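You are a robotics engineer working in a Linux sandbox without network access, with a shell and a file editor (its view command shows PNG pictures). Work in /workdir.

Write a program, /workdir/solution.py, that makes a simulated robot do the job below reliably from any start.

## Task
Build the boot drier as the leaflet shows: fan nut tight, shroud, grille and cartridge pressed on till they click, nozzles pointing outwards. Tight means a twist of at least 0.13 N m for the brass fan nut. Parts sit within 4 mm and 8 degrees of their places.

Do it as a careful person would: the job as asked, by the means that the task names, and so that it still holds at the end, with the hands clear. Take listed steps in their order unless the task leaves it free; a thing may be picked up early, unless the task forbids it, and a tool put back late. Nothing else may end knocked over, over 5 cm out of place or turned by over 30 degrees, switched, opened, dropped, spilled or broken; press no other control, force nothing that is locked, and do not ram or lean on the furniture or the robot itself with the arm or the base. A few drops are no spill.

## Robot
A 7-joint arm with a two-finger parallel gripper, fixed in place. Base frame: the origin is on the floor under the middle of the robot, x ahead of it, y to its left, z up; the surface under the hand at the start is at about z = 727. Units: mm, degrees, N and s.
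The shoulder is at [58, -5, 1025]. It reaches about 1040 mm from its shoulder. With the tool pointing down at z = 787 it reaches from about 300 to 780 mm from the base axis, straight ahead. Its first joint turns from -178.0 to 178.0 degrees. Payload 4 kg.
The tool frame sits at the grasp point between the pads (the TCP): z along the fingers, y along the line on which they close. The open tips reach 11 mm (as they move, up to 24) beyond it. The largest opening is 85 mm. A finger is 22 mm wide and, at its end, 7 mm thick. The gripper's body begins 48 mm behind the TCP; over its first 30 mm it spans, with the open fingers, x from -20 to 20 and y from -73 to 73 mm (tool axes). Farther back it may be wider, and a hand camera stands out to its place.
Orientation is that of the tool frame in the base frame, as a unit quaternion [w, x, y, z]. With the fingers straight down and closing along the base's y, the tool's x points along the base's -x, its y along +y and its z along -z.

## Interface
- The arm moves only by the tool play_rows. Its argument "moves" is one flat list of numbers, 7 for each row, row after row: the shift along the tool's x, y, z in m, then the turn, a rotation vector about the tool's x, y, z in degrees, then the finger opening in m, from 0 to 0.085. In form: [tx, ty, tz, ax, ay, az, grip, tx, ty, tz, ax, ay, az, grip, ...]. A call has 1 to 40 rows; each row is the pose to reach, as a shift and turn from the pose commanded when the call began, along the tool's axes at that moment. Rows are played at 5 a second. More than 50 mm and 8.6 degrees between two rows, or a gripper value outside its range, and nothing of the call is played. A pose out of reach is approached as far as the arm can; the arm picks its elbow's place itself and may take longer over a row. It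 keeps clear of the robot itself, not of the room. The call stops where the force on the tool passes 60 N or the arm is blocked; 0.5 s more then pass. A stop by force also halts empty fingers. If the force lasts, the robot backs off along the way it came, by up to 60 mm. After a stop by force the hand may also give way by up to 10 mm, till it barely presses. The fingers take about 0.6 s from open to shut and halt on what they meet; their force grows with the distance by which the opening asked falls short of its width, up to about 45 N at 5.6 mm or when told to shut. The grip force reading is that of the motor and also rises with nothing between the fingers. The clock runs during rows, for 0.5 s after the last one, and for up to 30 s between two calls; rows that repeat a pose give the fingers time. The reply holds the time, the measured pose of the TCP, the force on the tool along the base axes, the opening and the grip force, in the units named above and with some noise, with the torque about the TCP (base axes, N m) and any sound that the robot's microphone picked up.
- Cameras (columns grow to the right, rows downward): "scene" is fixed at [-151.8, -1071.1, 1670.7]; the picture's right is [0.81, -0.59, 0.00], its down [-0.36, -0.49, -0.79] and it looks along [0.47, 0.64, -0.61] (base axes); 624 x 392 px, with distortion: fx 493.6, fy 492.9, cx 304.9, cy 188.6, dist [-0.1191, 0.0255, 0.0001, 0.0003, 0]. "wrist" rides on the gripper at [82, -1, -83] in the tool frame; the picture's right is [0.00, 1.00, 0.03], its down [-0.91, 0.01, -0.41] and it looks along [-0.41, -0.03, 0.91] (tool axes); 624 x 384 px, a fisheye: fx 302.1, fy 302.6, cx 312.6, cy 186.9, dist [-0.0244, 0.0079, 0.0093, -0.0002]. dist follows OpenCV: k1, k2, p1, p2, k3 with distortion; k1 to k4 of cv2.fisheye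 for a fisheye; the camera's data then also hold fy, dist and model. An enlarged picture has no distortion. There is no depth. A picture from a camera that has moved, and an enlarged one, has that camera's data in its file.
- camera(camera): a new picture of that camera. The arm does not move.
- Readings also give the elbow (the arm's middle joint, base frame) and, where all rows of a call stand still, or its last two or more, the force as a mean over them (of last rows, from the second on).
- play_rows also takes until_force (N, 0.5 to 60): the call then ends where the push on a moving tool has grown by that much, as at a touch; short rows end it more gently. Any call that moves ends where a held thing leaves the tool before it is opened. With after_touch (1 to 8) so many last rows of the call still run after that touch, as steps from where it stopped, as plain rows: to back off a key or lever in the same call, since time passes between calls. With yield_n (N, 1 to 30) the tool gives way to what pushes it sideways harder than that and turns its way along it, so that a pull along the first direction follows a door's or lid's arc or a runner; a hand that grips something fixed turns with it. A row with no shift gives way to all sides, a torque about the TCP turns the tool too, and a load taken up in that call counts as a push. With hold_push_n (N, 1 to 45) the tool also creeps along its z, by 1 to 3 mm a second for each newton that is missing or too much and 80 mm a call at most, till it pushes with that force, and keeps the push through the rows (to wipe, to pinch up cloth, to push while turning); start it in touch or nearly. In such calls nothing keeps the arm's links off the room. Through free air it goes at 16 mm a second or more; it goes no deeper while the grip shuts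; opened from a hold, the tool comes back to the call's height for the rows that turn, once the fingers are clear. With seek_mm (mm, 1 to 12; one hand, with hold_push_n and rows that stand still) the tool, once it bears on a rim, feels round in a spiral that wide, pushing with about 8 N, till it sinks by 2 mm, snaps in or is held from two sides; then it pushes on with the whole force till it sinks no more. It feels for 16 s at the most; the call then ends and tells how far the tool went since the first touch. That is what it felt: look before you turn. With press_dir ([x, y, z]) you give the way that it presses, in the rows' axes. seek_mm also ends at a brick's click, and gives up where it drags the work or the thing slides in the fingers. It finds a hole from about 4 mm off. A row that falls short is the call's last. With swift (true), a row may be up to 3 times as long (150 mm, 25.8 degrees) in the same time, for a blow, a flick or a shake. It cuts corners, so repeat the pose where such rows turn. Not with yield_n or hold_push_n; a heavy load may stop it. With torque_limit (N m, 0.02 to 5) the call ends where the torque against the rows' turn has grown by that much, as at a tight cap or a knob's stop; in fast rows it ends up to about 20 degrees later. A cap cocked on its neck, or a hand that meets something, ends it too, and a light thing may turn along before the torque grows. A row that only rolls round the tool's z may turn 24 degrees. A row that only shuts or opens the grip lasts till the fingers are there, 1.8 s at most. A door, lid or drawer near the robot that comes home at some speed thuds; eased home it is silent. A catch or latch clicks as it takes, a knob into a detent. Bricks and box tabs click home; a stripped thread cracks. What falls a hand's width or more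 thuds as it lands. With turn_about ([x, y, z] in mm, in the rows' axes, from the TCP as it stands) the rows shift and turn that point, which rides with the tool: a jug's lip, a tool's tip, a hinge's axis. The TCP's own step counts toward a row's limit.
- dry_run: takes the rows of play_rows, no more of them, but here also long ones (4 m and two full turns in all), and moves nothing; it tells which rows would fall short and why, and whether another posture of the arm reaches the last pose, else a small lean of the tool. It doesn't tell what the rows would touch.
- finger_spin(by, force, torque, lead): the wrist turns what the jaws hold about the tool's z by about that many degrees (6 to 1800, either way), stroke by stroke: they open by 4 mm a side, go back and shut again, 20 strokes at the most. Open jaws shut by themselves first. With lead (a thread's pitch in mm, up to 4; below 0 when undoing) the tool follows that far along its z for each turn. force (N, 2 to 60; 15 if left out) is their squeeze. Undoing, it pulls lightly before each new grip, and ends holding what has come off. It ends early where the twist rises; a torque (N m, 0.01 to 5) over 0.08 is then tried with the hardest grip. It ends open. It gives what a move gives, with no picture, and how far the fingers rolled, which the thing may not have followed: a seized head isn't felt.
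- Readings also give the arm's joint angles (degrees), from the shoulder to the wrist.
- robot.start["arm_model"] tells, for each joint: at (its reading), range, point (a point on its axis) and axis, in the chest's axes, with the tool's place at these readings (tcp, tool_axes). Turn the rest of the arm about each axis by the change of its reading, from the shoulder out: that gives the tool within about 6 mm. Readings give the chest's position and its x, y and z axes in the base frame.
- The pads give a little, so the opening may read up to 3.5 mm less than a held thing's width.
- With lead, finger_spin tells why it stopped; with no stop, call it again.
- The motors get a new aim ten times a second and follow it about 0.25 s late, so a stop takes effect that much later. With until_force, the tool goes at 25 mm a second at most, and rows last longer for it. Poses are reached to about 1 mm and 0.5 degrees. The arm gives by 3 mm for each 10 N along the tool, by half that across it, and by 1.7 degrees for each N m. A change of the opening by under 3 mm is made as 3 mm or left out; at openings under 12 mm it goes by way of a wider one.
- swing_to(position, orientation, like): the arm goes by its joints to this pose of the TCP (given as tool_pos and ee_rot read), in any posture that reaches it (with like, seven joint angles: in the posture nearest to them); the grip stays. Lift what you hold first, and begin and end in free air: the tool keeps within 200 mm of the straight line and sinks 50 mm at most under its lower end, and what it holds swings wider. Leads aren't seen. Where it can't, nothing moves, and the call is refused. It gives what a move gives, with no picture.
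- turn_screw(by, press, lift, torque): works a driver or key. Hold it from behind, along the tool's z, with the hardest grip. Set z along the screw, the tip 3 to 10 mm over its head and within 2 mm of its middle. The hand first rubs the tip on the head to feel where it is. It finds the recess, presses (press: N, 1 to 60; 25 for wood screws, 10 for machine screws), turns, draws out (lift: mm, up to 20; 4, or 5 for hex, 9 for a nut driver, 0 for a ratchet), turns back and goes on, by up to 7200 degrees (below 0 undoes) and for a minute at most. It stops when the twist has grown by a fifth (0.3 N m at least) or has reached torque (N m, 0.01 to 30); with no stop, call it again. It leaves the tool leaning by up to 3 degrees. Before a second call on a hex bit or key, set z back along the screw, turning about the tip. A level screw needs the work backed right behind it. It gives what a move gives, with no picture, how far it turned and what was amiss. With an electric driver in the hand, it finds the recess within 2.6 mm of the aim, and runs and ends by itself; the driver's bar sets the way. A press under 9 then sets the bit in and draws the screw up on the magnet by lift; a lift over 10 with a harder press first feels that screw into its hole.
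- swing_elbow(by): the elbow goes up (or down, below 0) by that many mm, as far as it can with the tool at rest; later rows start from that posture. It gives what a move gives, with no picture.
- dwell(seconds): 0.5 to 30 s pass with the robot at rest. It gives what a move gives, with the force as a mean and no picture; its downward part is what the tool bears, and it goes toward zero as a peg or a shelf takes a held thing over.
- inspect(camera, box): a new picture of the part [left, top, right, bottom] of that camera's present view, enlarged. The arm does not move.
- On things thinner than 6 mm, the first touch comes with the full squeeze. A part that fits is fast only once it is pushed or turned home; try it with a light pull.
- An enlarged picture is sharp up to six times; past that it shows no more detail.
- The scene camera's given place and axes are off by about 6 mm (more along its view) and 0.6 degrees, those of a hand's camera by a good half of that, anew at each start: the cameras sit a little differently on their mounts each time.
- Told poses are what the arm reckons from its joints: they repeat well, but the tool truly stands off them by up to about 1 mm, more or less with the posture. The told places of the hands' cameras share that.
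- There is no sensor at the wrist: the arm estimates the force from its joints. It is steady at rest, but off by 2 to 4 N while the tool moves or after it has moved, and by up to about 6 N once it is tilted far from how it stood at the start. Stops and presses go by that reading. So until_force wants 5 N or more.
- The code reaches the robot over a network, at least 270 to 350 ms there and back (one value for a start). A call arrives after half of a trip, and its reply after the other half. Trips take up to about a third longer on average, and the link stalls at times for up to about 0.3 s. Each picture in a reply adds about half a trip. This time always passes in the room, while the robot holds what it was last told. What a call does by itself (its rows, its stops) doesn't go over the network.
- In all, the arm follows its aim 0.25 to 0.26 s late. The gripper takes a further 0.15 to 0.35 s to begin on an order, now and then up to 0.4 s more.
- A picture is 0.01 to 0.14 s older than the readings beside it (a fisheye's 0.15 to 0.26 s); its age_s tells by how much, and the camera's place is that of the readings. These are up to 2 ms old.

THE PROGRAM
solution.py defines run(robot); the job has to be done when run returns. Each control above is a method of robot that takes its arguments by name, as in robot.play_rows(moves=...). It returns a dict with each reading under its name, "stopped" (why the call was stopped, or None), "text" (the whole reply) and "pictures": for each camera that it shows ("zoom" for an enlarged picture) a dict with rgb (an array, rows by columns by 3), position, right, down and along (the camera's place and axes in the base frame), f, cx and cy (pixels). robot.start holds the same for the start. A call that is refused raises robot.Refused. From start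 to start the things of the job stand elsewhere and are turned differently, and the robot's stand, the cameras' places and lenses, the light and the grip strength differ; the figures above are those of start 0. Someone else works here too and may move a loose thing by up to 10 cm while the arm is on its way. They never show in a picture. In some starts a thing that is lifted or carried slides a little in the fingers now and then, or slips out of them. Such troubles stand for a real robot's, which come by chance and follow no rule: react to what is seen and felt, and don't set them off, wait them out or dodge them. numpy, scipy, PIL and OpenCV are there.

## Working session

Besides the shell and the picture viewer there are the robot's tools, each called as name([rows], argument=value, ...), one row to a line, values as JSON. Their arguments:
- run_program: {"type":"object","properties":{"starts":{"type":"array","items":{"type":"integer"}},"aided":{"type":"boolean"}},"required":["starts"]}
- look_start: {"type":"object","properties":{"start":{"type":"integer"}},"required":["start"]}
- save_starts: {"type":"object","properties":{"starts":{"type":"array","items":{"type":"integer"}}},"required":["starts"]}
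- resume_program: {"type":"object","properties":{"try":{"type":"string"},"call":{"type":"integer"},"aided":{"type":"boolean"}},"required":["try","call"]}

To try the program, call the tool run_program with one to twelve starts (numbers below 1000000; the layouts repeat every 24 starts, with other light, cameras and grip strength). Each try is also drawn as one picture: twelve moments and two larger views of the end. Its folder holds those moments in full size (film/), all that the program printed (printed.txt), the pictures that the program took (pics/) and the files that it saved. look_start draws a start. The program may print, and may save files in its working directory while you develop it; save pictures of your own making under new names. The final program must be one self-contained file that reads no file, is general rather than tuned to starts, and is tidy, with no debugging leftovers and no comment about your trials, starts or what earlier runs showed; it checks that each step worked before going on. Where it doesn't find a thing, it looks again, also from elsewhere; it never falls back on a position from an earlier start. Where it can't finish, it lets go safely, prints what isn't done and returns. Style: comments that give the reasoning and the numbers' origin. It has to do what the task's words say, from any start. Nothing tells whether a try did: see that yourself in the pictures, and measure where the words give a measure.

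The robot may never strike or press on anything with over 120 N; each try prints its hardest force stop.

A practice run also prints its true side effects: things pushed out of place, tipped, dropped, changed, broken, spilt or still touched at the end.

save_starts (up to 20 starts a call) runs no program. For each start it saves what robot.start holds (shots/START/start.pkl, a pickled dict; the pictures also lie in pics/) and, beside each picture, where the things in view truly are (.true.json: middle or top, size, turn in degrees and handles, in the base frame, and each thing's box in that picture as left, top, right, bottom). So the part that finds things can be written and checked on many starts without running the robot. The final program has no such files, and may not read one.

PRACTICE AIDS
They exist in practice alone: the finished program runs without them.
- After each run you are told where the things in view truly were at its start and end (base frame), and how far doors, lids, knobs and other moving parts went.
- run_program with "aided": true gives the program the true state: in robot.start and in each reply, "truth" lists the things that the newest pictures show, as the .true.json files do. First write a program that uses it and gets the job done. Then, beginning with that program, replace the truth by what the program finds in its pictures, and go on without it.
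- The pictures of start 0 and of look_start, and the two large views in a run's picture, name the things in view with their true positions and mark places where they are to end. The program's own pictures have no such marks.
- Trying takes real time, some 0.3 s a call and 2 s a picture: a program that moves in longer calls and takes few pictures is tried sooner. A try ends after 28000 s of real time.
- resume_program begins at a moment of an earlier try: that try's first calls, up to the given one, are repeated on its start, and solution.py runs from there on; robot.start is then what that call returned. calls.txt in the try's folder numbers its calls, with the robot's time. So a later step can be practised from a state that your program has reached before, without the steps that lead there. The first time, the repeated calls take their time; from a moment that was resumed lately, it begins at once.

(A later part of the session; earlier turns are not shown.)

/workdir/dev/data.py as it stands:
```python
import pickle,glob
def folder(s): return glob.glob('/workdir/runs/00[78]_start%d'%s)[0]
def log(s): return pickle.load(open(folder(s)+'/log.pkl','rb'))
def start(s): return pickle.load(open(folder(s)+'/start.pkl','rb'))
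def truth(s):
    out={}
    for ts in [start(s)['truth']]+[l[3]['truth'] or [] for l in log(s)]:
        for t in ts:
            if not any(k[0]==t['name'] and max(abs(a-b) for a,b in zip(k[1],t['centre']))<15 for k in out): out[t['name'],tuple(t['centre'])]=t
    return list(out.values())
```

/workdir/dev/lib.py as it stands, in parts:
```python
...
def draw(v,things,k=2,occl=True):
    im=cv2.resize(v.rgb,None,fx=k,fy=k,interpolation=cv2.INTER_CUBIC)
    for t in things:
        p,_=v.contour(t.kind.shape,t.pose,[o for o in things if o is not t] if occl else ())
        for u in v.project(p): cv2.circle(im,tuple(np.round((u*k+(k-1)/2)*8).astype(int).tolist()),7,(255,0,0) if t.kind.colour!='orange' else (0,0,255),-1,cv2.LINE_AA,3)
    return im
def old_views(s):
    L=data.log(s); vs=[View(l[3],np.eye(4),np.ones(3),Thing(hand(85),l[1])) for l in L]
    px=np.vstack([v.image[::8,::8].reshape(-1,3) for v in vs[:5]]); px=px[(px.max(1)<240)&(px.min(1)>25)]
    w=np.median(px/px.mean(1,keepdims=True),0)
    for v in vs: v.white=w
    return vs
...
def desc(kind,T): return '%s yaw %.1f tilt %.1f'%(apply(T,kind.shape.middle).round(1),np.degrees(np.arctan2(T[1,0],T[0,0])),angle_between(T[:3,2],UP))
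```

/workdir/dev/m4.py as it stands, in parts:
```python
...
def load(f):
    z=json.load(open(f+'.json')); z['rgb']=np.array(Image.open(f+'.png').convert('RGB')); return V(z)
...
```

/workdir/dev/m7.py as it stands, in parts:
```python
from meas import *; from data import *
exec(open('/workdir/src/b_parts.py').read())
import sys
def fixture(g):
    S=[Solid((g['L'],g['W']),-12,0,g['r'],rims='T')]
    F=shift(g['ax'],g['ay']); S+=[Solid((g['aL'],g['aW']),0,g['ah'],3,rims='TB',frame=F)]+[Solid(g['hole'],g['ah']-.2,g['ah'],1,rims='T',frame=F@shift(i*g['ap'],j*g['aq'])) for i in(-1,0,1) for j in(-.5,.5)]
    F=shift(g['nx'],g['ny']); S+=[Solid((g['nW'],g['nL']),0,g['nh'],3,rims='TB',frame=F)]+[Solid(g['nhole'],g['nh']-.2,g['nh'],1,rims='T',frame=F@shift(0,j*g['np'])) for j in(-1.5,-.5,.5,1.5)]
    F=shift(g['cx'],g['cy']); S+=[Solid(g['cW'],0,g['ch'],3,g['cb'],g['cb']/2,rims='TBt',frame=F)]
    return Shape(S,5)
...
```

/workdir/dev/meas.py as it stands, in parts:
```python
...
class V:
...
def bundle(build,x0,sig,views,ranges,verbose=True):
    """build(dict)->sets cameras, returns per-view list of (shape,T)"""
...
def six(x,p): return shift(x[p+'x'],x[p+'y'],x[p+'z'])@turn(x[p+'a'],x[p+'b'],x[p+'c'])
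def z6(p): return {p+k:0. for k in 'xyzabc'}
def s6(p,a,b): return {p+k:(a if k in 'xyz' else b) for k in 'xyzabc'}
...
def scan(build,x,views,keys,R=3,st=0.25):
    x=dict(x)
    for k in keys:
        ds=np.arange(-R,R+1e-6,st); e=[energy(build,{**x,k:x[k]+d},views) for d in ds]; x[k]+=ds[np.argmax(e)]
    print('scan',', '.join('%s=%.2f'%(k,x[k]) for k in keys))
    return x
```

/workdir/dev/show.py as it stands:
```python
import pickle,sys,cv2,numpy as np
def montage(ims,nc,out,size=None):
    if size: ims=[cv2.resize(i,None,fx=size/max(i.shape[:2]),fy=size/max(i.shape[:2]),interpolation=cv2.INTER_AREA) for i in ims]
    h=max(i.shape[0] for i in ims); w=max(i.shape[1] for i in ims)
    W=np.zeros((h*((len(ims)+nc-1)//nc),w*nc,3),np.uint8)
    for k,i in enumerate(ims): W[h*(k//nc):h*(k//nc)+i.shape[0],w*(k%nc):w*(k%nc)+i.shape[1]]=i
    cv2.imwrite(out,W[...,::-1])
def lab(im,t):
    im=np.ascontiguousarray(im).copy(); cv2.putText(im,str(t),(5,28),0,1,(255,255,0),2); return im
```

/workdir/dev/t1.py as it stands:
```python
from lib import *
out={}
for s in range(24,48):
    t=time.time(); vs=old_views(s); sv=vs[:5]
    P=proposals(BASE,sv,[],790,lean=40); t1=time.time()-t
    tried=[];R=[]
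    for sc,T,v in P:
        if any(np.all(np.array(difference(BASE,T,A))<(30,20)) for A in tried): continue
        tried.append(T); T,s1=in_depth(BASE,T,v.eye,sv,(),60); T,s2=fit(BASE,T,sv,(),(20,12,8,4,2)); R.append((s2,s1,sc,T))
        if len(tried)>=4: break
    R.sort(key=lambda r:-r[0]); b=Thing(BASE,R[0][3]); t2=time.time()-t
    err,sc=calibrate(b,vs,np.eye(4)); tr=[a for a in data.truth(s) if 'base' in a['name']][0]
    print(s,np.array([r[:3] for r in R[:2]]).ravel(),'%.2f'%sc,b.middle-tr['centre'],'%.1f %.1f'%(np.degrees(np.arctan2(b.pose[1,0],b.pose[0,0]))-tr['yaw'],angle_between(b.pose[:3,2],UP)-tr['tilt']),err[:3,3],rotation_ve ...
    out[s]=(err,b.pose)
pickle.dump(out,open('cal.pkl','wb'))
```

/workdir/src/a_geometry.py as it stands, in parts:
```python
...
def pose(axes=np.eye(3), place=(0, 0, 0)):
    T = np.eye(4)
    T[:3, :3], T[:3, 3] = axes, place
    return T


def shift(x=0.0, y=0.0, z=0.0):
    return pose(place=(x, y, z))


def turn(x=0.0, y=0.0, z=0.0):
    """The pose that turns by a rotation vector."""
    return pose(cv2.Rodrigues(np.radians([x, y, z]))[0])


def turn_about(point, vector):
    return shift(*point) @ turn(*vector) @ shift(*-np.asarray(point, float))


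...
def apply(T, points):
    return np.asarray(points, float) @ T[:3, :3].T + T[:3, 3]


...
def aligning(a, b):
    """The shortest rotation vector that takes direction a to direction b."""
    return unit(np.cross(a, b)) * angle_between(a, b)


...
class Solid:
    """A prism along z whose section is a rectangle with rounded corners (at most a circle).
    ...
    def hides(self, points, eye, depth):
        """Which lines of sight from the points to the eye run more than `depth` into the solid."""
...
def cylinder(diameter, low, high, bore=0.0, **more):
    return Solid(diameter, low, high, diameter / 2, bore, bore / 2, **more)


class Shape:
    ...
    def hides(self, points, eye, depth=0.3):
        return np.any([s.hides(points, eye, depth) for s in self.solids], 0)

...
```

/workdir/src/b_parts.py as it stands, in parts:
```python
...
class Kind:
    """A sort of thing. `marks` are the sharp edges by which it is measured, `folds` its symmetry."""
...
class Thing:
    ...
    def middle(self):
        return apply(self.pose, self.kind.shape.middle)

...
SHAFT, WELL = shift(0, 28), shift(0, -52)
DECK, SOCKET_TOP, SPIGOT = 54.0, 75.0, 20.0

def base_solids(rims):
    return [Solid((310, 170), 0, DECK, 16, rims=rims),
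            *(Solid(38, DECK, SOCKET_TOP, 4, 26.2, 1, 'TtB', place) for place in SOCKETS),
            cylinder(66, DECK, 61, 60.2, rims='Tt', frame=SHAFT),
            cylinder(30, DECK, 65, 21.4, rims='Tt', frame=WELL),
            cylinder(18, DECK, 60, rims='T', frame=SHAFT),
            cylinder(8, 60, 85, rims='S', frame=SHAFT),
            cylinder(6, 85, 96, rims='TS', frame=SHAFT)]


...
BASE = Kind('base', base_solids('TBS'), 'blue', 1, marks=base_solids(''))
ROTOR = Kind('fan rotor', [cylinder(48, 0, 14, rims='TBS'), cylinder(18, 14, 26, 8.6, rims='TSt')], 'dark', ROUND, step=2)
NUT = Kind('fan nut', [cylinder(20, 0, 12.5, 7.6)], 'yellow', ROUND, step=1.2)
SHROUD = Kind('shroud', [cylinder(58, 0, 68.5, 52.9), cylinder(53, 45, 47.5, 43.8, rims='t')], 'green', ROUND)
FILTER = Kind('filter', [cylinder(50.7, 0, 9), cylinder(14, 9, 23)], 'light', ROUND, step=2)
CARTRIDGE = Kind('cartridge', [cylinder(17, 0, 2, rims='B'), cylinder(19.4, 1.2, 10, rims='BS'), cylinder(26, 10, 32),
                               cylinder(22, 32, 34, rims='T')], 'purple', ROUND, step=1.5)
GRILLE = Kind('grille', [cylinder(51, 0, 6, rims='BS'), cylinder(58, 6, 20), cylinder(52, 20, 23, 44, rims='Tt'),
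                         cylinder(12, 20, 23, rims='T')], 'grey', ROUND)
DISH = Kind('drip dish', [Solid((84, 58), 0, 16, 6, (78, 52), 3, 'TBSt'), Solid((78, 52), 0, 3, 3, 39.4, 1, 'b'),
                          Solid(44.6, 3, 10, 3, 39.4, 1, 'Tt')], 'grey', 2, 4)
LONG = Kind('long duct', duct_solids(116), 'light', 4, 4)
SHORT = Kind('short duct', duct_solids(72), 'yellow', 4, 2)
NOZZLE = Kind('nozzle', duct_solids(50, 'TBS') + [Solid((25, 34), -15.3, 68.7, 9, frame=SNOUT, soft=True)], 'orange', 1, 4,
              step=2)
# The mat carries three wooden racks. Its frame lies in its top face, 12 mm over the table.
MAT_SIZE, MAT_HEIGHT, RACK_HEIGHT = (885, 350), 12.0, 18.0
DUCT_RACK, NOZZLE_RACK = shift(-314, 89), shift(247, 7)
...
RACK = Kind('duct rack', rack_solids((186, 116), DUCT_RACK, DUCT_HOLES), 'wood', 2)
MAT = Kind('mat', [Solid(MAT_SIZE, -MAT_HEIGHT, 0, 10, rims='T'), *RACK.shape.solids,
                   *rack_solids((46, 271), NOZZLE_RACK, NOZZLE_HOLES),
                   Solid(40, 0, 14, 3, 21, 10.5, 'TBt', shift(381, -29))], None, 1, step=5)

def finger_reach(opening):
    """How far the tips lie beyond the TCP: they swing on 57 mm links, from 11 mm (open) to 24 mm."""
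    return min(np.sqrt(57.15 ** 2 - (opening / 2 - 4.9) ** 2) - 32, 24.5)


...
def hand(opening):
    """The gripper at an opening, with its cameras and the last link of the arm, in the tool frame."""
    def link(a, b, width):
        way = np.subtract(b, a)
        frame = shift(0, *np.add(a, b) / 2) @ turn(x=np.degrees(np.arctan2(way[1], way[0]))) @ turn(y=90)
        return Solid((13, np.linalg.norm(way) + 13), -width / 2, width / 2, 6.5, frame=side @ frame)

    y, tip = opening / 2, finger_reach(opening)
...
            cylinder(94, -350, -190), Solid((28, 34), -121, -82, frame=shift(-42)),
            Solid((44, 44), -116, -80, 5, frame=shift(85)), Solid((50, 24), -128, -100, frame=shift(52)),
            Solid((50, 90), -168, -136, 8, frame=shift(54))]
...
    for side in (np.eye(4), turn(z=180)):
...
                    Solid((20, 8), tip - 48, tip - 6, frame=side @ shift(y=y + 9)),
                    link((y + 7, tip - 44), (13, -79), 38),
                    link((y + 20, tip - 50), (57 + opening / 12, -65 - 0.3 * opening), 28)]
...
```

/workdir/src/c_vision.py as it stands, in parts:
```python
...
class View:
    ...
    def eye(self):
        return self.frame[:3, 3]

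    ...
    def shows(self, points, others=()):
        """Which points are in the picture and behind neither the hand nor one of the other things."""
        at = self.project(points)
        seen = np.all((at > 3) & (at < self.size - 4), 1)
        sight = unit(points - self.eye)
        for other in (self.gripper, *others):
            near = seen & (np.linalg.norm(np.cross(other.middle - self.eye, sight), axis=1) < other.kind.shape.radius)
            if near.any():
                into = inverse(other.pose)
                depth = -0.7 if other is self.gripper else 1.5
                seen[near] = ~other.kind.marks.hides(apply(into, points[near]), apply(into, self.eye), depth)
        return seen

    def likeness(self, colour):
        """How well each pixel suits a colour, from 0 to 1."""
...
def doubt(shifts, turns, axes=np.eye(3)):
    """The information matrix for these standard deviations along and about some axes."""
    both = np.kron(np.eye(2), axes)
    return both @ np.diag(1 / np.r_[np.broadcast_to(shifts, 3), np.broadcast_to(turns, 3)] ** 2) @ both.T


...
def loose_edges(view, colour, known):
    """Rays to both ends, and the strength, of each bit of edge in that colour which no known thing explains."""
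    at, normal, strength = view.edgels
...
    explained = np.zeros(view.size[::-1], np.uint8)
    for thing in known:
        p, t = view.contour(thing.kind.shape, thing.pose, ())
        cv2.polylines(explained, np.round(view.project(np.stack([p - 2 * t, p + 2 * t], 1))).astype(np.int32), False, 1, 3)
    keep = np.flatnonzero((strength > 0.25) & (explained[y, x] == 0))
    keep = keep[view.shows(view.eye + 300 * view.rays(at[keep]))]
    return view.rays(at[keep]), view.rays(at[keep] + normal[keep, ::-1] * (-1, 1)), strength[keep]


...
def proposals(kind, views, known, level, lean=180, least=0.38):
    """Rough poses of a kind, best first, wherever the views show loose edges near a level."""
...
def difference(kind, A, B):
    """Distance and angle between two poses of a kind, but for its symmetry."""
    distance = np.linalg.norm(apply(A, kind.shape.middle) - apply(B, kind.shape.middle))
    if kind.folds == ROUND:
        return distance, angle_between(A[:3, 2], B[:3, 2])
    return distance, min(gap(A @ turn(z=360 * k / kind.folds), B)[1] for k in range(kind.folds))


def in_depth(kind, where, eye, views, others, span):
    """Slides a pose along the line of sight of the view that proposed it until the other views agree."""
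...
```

View /workdir/v/a.png

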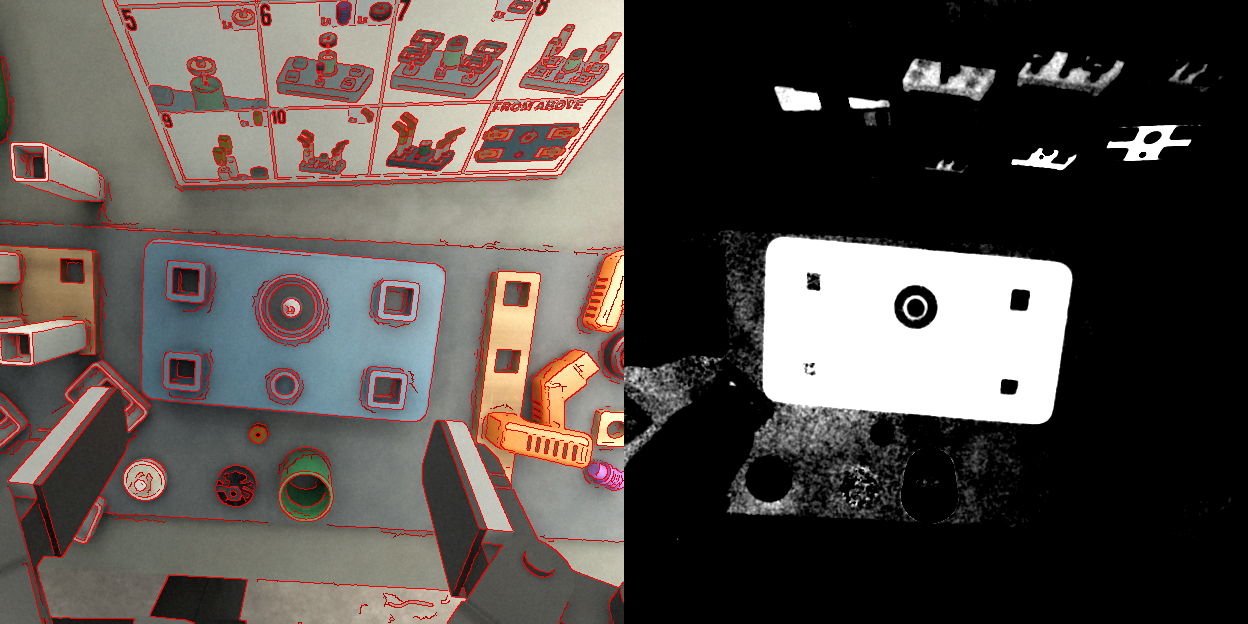

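```bash
cd /workdir && python3 - <<'E'
p='src/b_parts.py'; s=open(p).read()
s=s.replace("""    solids = [Solid((44, 56), -85, -48, 8), Solid((76, 86), -110, -72, 30), cylinder(80, -190, -105),
              cylinder(94, -350, -190), Solid((28, 34), -121, -82, frame=shift(-42)),
              Solid((44, 44), -116, -80, 5, frame=shift(85)), Solid((50, 24), -128, -100, frame=shift(52)),
              Solid((50, 90), -168, -136, 8, frame=shift(54))]
    for side in (np.eye(4), turn(z=180)):
        solids += [Solid((22, 7), tip - 38, tip, frame=side @ shift(y=y + 3.5)),
                   Solid((20, 8), tip - 48, tip - 6, frame=side @ shift(y=y + 9)),
                   link((y + 7, tip - 44), (13, -79), 38),
                   link((y + 20, tip - 50), (57 + opening / 12, -65 - 0.3 * opening), 28)]
    return Kind('hand', solids, 'grey', 1, step=5)""","""    body = [Solid((44, 56), -85, -48, 8), Solid((76, 86), -110, -72, 30), cylinder(80, -190, -105),
            cylinder(94, -350, -190), Solid((28, 34), -121, -82, frame=shift(-42)),
            Solid((44, 44), -116, -80, 5, frame=shift(85)), Solid((50, 24), -128, -100, frame=shift(52)),
            Solid((50, 90), -168, -136, 8, frame=shift(54))]
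    fingers = []
    for side in (np.eye(4), turn(z=180)):
        fingers += [Solid((22, 7), tip - 38, tip, frame=side @ shift(y=y + 3.5)),
                    Solid((20, 8), tip - 48, tip - 6, frame=side @ shift(y=y + 9)),
                    link((y + 7, tip - 44), (13, -79), 38),
                    link((y + 20, tip - 50), (57 + opening / 12, -65 - 0.3 * opening), 28)]
    return Kind('hand', body + fingers, 'grey', 1, marks=fingers, step=5)""")
open(p,'w').write(s)
p='src/c_vision.py'; s=open(p).read()
s=s.replace("~other.kind.shape.hides(","~other.kind.marks.hides(")
a=s.index("    strength = strength * np.maximum(*(sample"); b=s.index("    explained = np.zeros")
s=s[:a]+"    x, y = at.astype(int).T\n    strength = strength * cv2.dilate(view.likeness(colour), None, iterations=2)[y, x]\n"+s[b:]
s=s.replace("explained[at[:, 1].astype(int), at[:, 0].astype(int)]","explained[y, x]")
open(p,'w').write(s)
E
cd dev && python3 t1.py
```

```text
24 [0.56 0.61 0.88 0.56 0.54 0.85] 0.75 [-0.39  0.53 -1.96] -0.1 0.1 [ 0.09 -0.34 -0.91] [-0.16  0.45  0.04] 0.6 1.5 1.9
25 [0.56 0.68 0.87 0.56 0.55 0.86] 0.80 [ 0.9  -0.8  -1.24] 0.3 -0.3 [ 2.93 -1.62 -4.13] [ 0.37 -0.03  0.02] 0.4 1.4 1.8
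26 [0.52 0.54 0.88 0.52 0.5  0.83] 0.80 [ 0.49  0.64 -0.06] 0.5 0.0 [1.56 0.19 3.09] [-0.41  0.22 -0.14] 0.3 1.3 1.6
27 [0.49 0.53 0.84 0.48 0.53 0.86] 0.78 [ 0.18  0.2  -1.77] -0.5 0.1 [ 1.22 -3.22  0.25] [0.06 0.14 0.24] 0.3 1.4 1.7
28 [0.52 0.62 0.87 0.52 0.49 0.85] 0.80 [-0.24 -0.49 -1.41] 0.3 0.0 [-2.28  0.18 -2.89] [-0.03 -0.03 -0.2 ] 0.3 1.4 1.7
29 [0.52 0.66 0.94 0.52 0.61 0.84] 0.77 [-0.12 -0.8  -2.32] -0.1 -0.1 [-1.29 -3.9   3.3 ] [ 0.04  0.07 -0.02] 0.3 1.4 1.8
30 [0.45 0.5  0.85 0.45 0.67 0.93] 0.83 [ 0.81 -0.07 -2.26] 0.4 0.1 [-0.64  0.07 -1.01] [ 0.34 -0.27  0.46] 0.3 1.3 1.6
31 [0.51 0.68 0.92 0.51 0.54 0.86] 0.81 [-0.62 -0.58 -1.92] -0.4 0.2 [ 4.49 -1.75  3.11] [-0.08 -0.37 -0.03] 0.3 1.4 1.7
32 [0.55 0.65 0.86 0.54 0.61 0.9 ] 0.82 [ 1.01  0.15 -0.54] -0.1 0.3 [-1.84 -1.56 -0.13] [-0.34  0.24 -0.07] 0.3 1.4 1.7
33 [0.44 0.5  0.89 0.44 0.52 0.85] 0.78 [ 1.1  -0.18 -1.63] -0.2 -0.1 [-2.53 -0.35  2.41] [-0.16 -0.19  0.45] 0.3 1.4 1.8
34 [0.59 0.65 0.92 0.59 0.41 0.86] 0.81 [-0.26 -0.63 -0.75] -0.3 0.2 [-0.94  2.45  2.48] [ 0.2  -0.28  0.08] 0.3 1.4 1.7
35 [0.5  0.73 0.94 0.5  0.62 0.9 ] 0.79 [ 0.04  0.25 -0.41] 0.1 0.1 [-2.44 -3.07 -2.78] [-0.06  0.43 -0.39] 0.4 1.5 1.8
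36 [0.53 0.49 0.88 0.53 0.53 0.86] 0.80 [ 0.18 -0.27 -2.02] 0.3 0.1 [-1.13 -2.58  1.15] [ 0.21 -0.21  0.07] 0.3 1.3 1.7
37 [0.53 0.74 0.97 0.42 0.54 0.86] 0.80 [ 1.07  0.43 -1.69] -0.3 0.0 [ 0.07 -0.3   1.64] [ 0.23  0.29 -0.1 ] 0.3 1.4 1.8
38 [0.56 0.59 0.91 0.52 0.52 0.82] 0.80 [-1.18 -0.15 -1.91] 0.5 0.2 [0.93 2.26 1.16] [-0.18 -0.14 -0.06] 0.3 1.3 1.6
39 [0.46 0.6  0.9  0.46 0.52 0.84] 0.76 [0.56 0.35 0.01] -0.3 0.0 [ 0.96 -0.2  -2.11] [ 0.06  0.28 -0.3 ] 0.3 1.4 1.7
40 [0.61 0.55 0.89 0.61 0.56 0.87] 0.78 [ 0.96 -0.02 -1.36] -0.3 0.2 [-2.84  0.87 -1.73] [ 0.15 -0.04 -0.06] 0.3 1.4 1.7
41 [0.6  0.74 0.95 0.6  0.48 0.87] 0.79 [ 0.46 -0.14 -0.51] -0.2 0.0 [ 0.73 -3.1   1.41] [ 0.04 -0.34 -0.08] 0.4 1.4 1.8
42 [0.6  0.47 0.91 0.45 0.59 0.84] 0.81 [-0.4  -0.18 -0.63] -0.4 0.0 [ 0.63  3.17 -0.12] [ 0.06 -0.04  0.12] 0.4 1.4 1.8
43 [0.49 0.58 0.84 0.49 0.67 0.88] 0.71 [ 0.38 -0.92 -1.53] -0.4 0.2 [-0.69  2.4  -6.14] [ 0.02 -0.1  -0.08] 0.3 1.4 1.8
44 [0.54 0.71 0.93 0.54 0.53 0.85] 0.79 [-0.51  1.1  -2.43] 0.2 -0.0 [-0.17  0.03 -0.33] [ 0.13  0.31 -0.12] 0.4 1.5 1.9
45 [0.52 0.76 0.98 0.52 0.54 0.88] 0.72 [-1.34 -0.79 -1.2 ] 0.4 0.2 [-3.87 -3.38 -1.3 ] [-0.51 -0.01 -0.1 ] 0.3 1.4 1.7
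46 [0.52 0.57 0.88 0.52 0.6  0.89] 0.77 [-0.32  0.63 -1.84] 0.4 0.2 [-1.88 -2.26 -1.65] [0.07 0.11 0.05] 0.3 1.4 1.7
47 [0.46 0.51 0.87 0.36 0.47 0.9 ] 0.80 [-0.68 -0.95 -0.38] 0.1 0.1 [-2.19  0.44 -1.57] [-0.08  0.38  0.5 ] 0.5 1.5 1.8
```

```bash
cd /workdir && sed -i 's/DECK, SOCKET_TOP, SPIGOT = 54.0, 75.0, 20.0/DECK, SOCKET_TOP, SPIGOT = 53.0, 74.0, 20.0/; s/cylinder(66, DECK, 61,/cylinder(66, DECK, 60,/; s/cylinder(30, DECK, 65,/cylinder(30, DECK, 64,/; s/cylinder(18, DECK, 60,/cylinder(18, DECK, 59,/; s/cylinder(8, 60, 85/cylinder(8, 59, 85/' src/b_parts.py && cd dev && python3 t1.py > /dev/null && cat > t2.py <<'E'
from lib import *
cal=pickle.load(open('cal.pkl','rb')); out={}
for s in range(24,48):
    t=time.time(); vs=old_views(s); sv=vs[:5]
    for v in vs: v.frame=v.told@cal[s][0]
    b=Thing(BASE,cal[s][1])
    P=proposals(RACK,sv,[b],b.pose[2,3]+9,lean=40)
    tried=[];R=[]
    for sc,T,v in P:
        if any(np.all(np.array(difference(RACK,T,A))<(20,20)) for A in tried): continue
        tried.append(T); c=apply(T,RACK.shape.middle); T=turn_about(c,aligning(T[:3,2],UP))@T
        T,s1=in_depth(RACK,T,v.eye,sv,[b],20); T,s2=fit(RACK,T,sv,[b],(12,8,4,2),doubt(10,(.05,.05,10))); R.append((s2,s1,sc,T))
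        if len(tried)>=4: break
    R.sort(key=lambda r:-r[0]); T=R[0][3]
    M=sorted([fit(MAT,T@turn_about(RACK.shape.middle,(0,0,a)),sv,[b],(15,10,6,3),doubt(10,(.05,.05,10))) for a in (0,180)],key=lambda r:-r[1])
    tr=[a for a in data.truth(s) if 'rotor' in a['name']][0]
    print(s,np.array([r[:3] for r in R[:2]]).ravel(),'%.2f %.2f'%(M[0][1],M[1][1]),M[0][0][:3,3],tr['foot_top_z'][0],'%.1f'%(time.time()-t)); out[s]=M[0][0]
pickle.dump(out,open('mat.pkl','wb'))
E
python3 t2.py | head -8; cat > m8.py <<'E'
from m7 import *
cal=pickle.load(open('cal.pkl','rb')); M=pickle.load(open('mat.pkl','rb'))
G=dict(L=885,W=350,r=10,ax=-314,ay=89,aL=186,aW=116,ah=18,hole=27,ap=70,aq=70,nx=247,ny=7,nW=46,nL=271,nh=18,nhole=27,np=75,cx=381,cy=-29,cW=40,ch=14,cb=21)
for s in (36,25,29,33,41,44):
    vs=[V(l[3]) for l in log(s)]
    for v in vs: v.C=v.C0@cal[s][0]; v.off=np.array([-.5,-.5])
    shp=functools.lru_cache(4)(lambda t: fixture(dict(zip(G,t))))
    def build(x): return [[(shp(tuple(x[k] for k in G)),M[s]@six(x,'P'))] for v in vs]
    x={**G,**z6('P')}; sig={'*':3,**s6('P',3,.3),'Pa':0.02,'Pb':.02}
    if s==36: x=scan(build,x,vs,['L','W','cx','cy','ch','ax','nx'],5,.5)
    x=bundle(build,x,sig,vs,[4,3,2,2]); G={k:x[k] for k in G}; print(M[s][2,3]+x['Pz'],[a for a in truth(s) if 'rotor' in a['name']][0]['foot_top_z'])
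E
python3 m8.py | sed 's/([0-9.]*)//g'
```

```text
24 [0.53 0.48 0.78 0.32 0.43 0.78] 0.44 0.28 [ 529.53 -194.89  735.87] 739.0 1.1
25 [0.52 0.55 0.79 0.52 0.55 0.76] 0.45 0.32 [589.38 -41.61 746.61] 749.0 1.2
26 [0.56 0.62 0.83 0.56 0.58 0.78] 0.48 0.31 [ 580.21 -153.93  730.98] 732.0 1.2
27 [0.61 0.55 0.82 0.61 0.64 0.84] 0.53 0.40 [663.62  -4.44 730.02] 732.0 1.3
28 [0.49 0.6  0.75 0.49 0.4  0.76] 0.45 0.30 [608.5  -87.71 743.75] 746.0 1.2
29 [0.49 0.37 0.73 0.49 0.48 0.73] 0.48 0.35 [621.61 -48.72 738.1 ] 741.0 1.2
30 [0.52 0.51 0.78 0.52 0.46 0.75] 0.49 0.28 [ 520.58 -159.32  734.44] 738.0 1.1
31 [0.62 0.66 0.81 0.62 0.62 0.8 ] 0.47 0.37 [600.28 -45.86 733.41] 736.0 1.2
scan L=884.00, W=350.00, cx=386.00, cy=-24.00, ch=14.00, ax=-312.50, nx=247.00
n 2746 med 0.290
L=883.37, W=348.20, r=10.31, ax=-312.08, ay=90.06, aL=186.15, aW=116.73, ah=14.27, hole=26.31, ap=69.96, aq=69.87, nx=247.43, ny=7.50, nW=46.44, nL=270.81, nh=17.96, nhole=26.29, np=74.18, cx=387.53, cy=-24.99, cW=40.94, ch=10.42, cb=20.67, Px=-0.69, Py=-0.19, Pz=1.74, Pa=0.01, Pb=0.00, Pc=0.11
751.1539473934716 [752.0, 778.0]
n 2580 med 0.307
L=883.52, W=348.15, r=10.29, ax=-312.66, ay=89.99, aL=186.52, aW=116.93, ah=13.68, hole=26.36, ap=70.05, aq=70.16, nx=247.48, ny=7.47, nW=46.48, nL=268.10, nh=17.37, nhole=26.29, np=74.00, cx=387.57, cy=-24.67, cW=41.17, ch=10.04, cb=20.53, Px=-0.80, Py=-0.15, Pz=2.02, Pa=0.01, Pb=0.01, Pc=0.05
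748.6303921574103 [749.0, 775.0]
n 2827 med 0.220
L=883.66, W=348.98, r=11.24, ax=-312.45, ay=90.17, aL=186.95, aW=116.80, ah=14.00, hole=26.21, ap=70.15, aq=70.05, nx=247.68, ny=7.16, nW=46.70, nL=264.22, nh=17.84, nhole=26.09, np=74.46, cx=387.66, cy=-25.17, cW=41.08, ch=10.29, cb=20.31, Px=-0.97, Py=-0.06, Pz=1.46, Pa=0.01, Pb=0.02, Pc=0.06
739.5684723557262 [741.0, 767.0]
n 2873 med 0.246
L=883.95, W=348.54, r=10.86, ax=-312.44, ay=90.02, aL=186.63, aW=116.86, ah=13.96, hole=25.94, ap=69.98, aq=70.33, nx=247.61, ny=7.38, nW=46.69, nL=261.90, nh=17.73, nhole=26.22, np=74.33, cx=387.72, cy=-25.15, cW=41.26, ch=10.14, cb=20.29, Px=-0.92, Py=-0.17, Pz=1.75, Pa=0.01, Pb=0.00, Pc=0.02
736.4329634578856 [737.0, 763.0]
n 3162 med 0.274
L=883.06, W=348.44, r=11.05, ax=-312.93, ay=90.21, aL=186.83, aW=116.72, ah=13.58, hole=26.34, ap=70.03, aq=70.10, nx=247.37, ny=7.53, nW=46.40, nL=261.16, nh=17.86, nhole=26.41, np=73.94, cx=387.36, cy=-25.11, cW=40.94, ch=10.24, cb=20.54, Px=-0.46, Py=-0.19, Pz=2.02, Pa=0.01, Pb=0.01, Pc=0.05
751.8022079569599 [751.0, 777.0]
n 2883 med 0.233
L=883.07, W=348.98, r=10.92, ax=-312.68, ay=89.85, aL=186.42, aW=116.83, ah=14.62, hole=26.05, ap=69.94, aq=69.97, nx=247.07, ny=7.62, nW=46.44, nL=262.14, nh=17.83, nhole=26.79, np=74.09, cx=387.15, cy=-25.06, cW=41.14, ch=10.41, cb=20.39, Px=-0.37, Py=0.00, Pz=1.48, Pa=0.00, Pb=0.01, Pc=0.07
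746.5644649061903 [748.0, 774.0]
```

```bash
cd /workdir && python3 - <<'E'
p='src/b_parts.py'; s=open(p).read()
a=s.index("MAT_SIZE, MAT_HEIGHT"); b=s.index("def finger_reach")
s=s[:a]+'''MAT_SIZE, MAT_HEIGHT = (884, 349), 12.0
DUCT_RACK, NOZZLE_RACK = shift(-312.5, 90), shift(247.5, 7.5)
DUCT_HOLES = [DUCT_RACK @ shift(x, y) for x in (-70, 0, 70) for y in (-35, 35)]
NOZZLE_HOLES = [NOZZLE_RACK @ shift(y=y) for y in (-111, -37, 37, 111)]


def rack_solids(size, height, place, holes):
    return [Solid(size, 0, height, 3, rims='TB', frame=place),
            *(Solid(26.2, height - 0.1, height, 1, rims='T', frame=hole) for hole in holes)]


RACK = Kind('duct rack', rack_solids((186.6, 116.6), 14, DUCT_RACK, DUCT_HOLES), 'wood', 2)
MAT = Kind('mat', [Solid(MAT_SIZE, -MAT_HEIGHT, 0, 11, rims='T'), *RACK.shape.solids,
                   *rack_solids((46.6, 268.6), 18, NOZZLE_RACK, NOZZLE_HOLES),
                   Solid(41, 0, 10, 3, 20.4, 10.2, 'TBt', shift(387.5, -25))], None, 1, step=5)


'''+s[b:]
open(p,'w').write(s)
E
cd dev && python3 t2.py | awk '{print $1,$(NF-7),$(NF-6),$(NF-2),$(NF-1)}' | tr '\n' ';'; cat > t3.py <<'E'
from lib import *
cal=pickle.load(open('cal.pkl','rb')); M=pickle.load(open('mat.pkl','rb'))
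for s in map(int,sys.argv[1:]):
    vs=old_views(s); sv=vs[:5]
    for v in vs: v.frame=v.told@cal[s][0]
    known=[Thing(BASE,cal[s][1]),Thing(MAT,M[s])]; z0=M[s][2,3]
    for kind in (SHROUD,NOZZLE,SHORT,CARTRIDGE,NUT,LONG,GRILLE,DISH,FILTER,ROTOR):
        t=time.time(); P=proposals(kind,sv,known,z0+kind.shape.middle[2]*.7); t1=time.time()-t
        tried=[];R=[]
        for sc,T,v in P:
            if any(np.all(np.array(difference(kind,T,A))<(kind.shape.radius/4,22)) for A in tried): continue
            tried.append(T); T,s1=in_depth(kind,T,v.eye,sv,known,20+kind.shape.middle[2]*.4); R.append((s1,sc,T))
            if len(tried)>=15*kind.count: break
        t2=time.time()-t; R.sort(key=lambda r:-r[0]); F=[]
        for i,(s1,sc,T) in enumerate(R):
            r=kind.shape.radius; T,s2=fit(kind,T,sv,known,(r/7+1,r/10+1,r/20+1,2)); F.append((s2,s1,sc,i,T))
        F.sort(key=lambda r:-r[0]); got=[]
        print(kind.name,len(P),'%.1f %.1f %.1f'%(t1,t2,time.time()-t))
        for f in F:
            if all(difference(kind,f[4],g)[0]>kind.shape.radius*.5 for g in got):
                got.append(f[4]); print('   ',np.array(f[:4]),desc(kind,f[4]))
                if len(got)>kind.count: break
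        known+=[Thing(kind,g) for g in got[:kind.count]]
    montage([draw(v,known) for v in (sv[1],sv[3])],2,'../v/a.png',1000)
E
python3 t3.py 24
```

```text
24 0.54 0.31 737.78] 739.0;25 0.78] 0.55 748.06] 749.0;26 0.58 0.33 732.62] 732.0;27 0.65 0.44 ] 732.0;28 0.78] 0.58 745.38] 746.0;29 0.79] 0.61 739.61] 741.0;30 0.58 0.30 736.49] 738.0;31 0.86] 0.58 734.94] 736.0;32 0.79] 0.63 749.89] 750.0;33 0.81] 0.59 736.05] 737.0;34 0.87] 0.59 751.51] 751.0;35 0.88] 0.61 738.19] 738.0;36 0.58 0.35 ] 752.0;37 0.64 0.34 743.01] 744.0;38 0.60 0.34 748.75] 750.0;39 0.78] 0.57 746.11] 745.0;40 0.31 [ ] 742.0;41 0.84] 0.69 751.39] 751.0;42 ] 0.58 749.34] 749.0;43 0.75] 0.57 744.13] 744.0;44 0.56 0.36 746.56] 748.0;45 0.81] 0.52 747.27] 748.0;46 0.62 0.34 ] 742.0;47 0.78] 0.56 751.28] 751.0;shroud 125 0.3 0.5 1.3
    [0.65 0.64 0.76 1.  ] [ 428.  -218.   773.1] yaw 0.6 tilt 0.3
    [0.31 0.36 0.59 6.  ] [ 427.6 -217.8  739.6] yaw 9.8 tilt 179.1
nozzle 2462 1.9 3.0 6.2
    [0.73 0.68 0.79 0.  ] [ 342.6 -449.4  757.1] yaw 124.0 tilt 91.1
    [0.58 0.54 0.75 6.  ] [ 490.9 -463.5  789.2] yaw -97.3 tilt 4.6
    [ 0.47  0.45  0.83 20.  ] [ 520.7 -508.6  757.1] yaw -138.4 tilt 91.8
    [ 0.46  0.43  0.8  24.  ] [ 481.9 -495.4  786.6] yaw -85.6 tilt 51.1
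    [ 0.46  0.4   0.74 28.  ] [ 332.9 -475.9  739.2] yaw 45.0 tilt 21.5
short duct 842 0.8 1.3 2.5
    [0.67 0.45 0.65 8.  ] [537.1 355.6 742.5] yaw 156.4 tilt 89.2
    [0.66 0.48 0.64 5.  ] [608.9 236.3 773.7] yaw -127.8 tilt 0.3
    [ 0.37  0.43  0.68 10.  ] [537.3 354.4 765.5] yaw -70.2 tilt 86.5
cartridge 102 0.2 0.4 0.8
    [0.47 0.42 0.49 2.  ] [ 419.7 -594.2  725. ] yaw -59.7 tilt 72.9
    [ 0.42  0.34  0.6  10.  ] [ 428.7 -580.5  727.7] yaw -45.3 tilt 42.2
fan nut 419 0.9 1.0 1.4
    [0.65 0.62 0.56 0.  ] [ 476.2 -161.1  743.6] yaw -11.2 tilt 2.5
    [0.55 0.51 0.58 5.  ] [ 886.9 -666.2  777.1] yaw 144.0 tilt 65.7
long duct 7026 2.5 4.0 7.3
    [0.71 0.5  0.83 1.  ] [600.8 115.2 796. ] yaw 176.9 tilt 0.2
    [0.58 0.47 0.83 2.  ] [758.3  22.  783.8] yaw 177.7 tilt 0.2
    [0.47 0.45 0.89 4.  ] [674.5 101.1 796.8] yaw -3.5 tilt 11.2
    [0.43 0.56 0.85 0.  ] [396.9 221.8 781.9] yaw -134.8 tilt 149.2
    [0.35 0.46 0.86 3.  ] [513.8  15.5 798.2] yaw -46.3 tilt 174.1
grille 7550 3.8 4.0 4.7
    [0.78 0.82 0.9  0.  ] [ 573.4 -585.1  751.2] yaw 109.9 tilt 0.9
    [0.45 0.46 0.72 4.  ] [ 782.9 -452.6  728.2] yaw 171.3 tilt 112.3
drip dish 9225 4.6 5.7 9.3
    [0.73 0.73 0.98 4.  ] [515.3  15.2 746.2] yaw -136.3 tilt 0.3
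    [0.72 0.76 0.87 2.  ] [377.7  80.4 746.2] yaw -115.8 tilt 1.0
    [0.68 0.78 0.93 1.  ] [499.8 166.1 746.4] yaw -141.0 tilt 1.4
    [ 0.56  0.65  0.87 16.  ] [ 768.5 -435.3  752.6] yaw -110.8 tilt 112.1
    [ 0.5   0.58  0.92 24.  ] [ 776.1 -442.4  729.4] yaw 98.1 tilt 76.6
filter 8855 3.6 3.7 4.3
    [0.82 0.79 0.81 1.  ] [415.7 -21.  737.2] yaw -32.3 tilt 177.9
    [0.39 0.47 0.78 7.  ] [ 863.1 -449.   740.1] yaw 173.8 tilt 120.4
fan rotor 7666 3.9 4.1 4.8
    [0.66 0.72 0.8  0.  ] [ 408.8 -132.2  738.7] yaw 53.3 tilt 173.5
    [0.38 0.36 0.74 7.  ] [ 852.2 -434.   756.5] yaw 175.2 tilt 120.8
```

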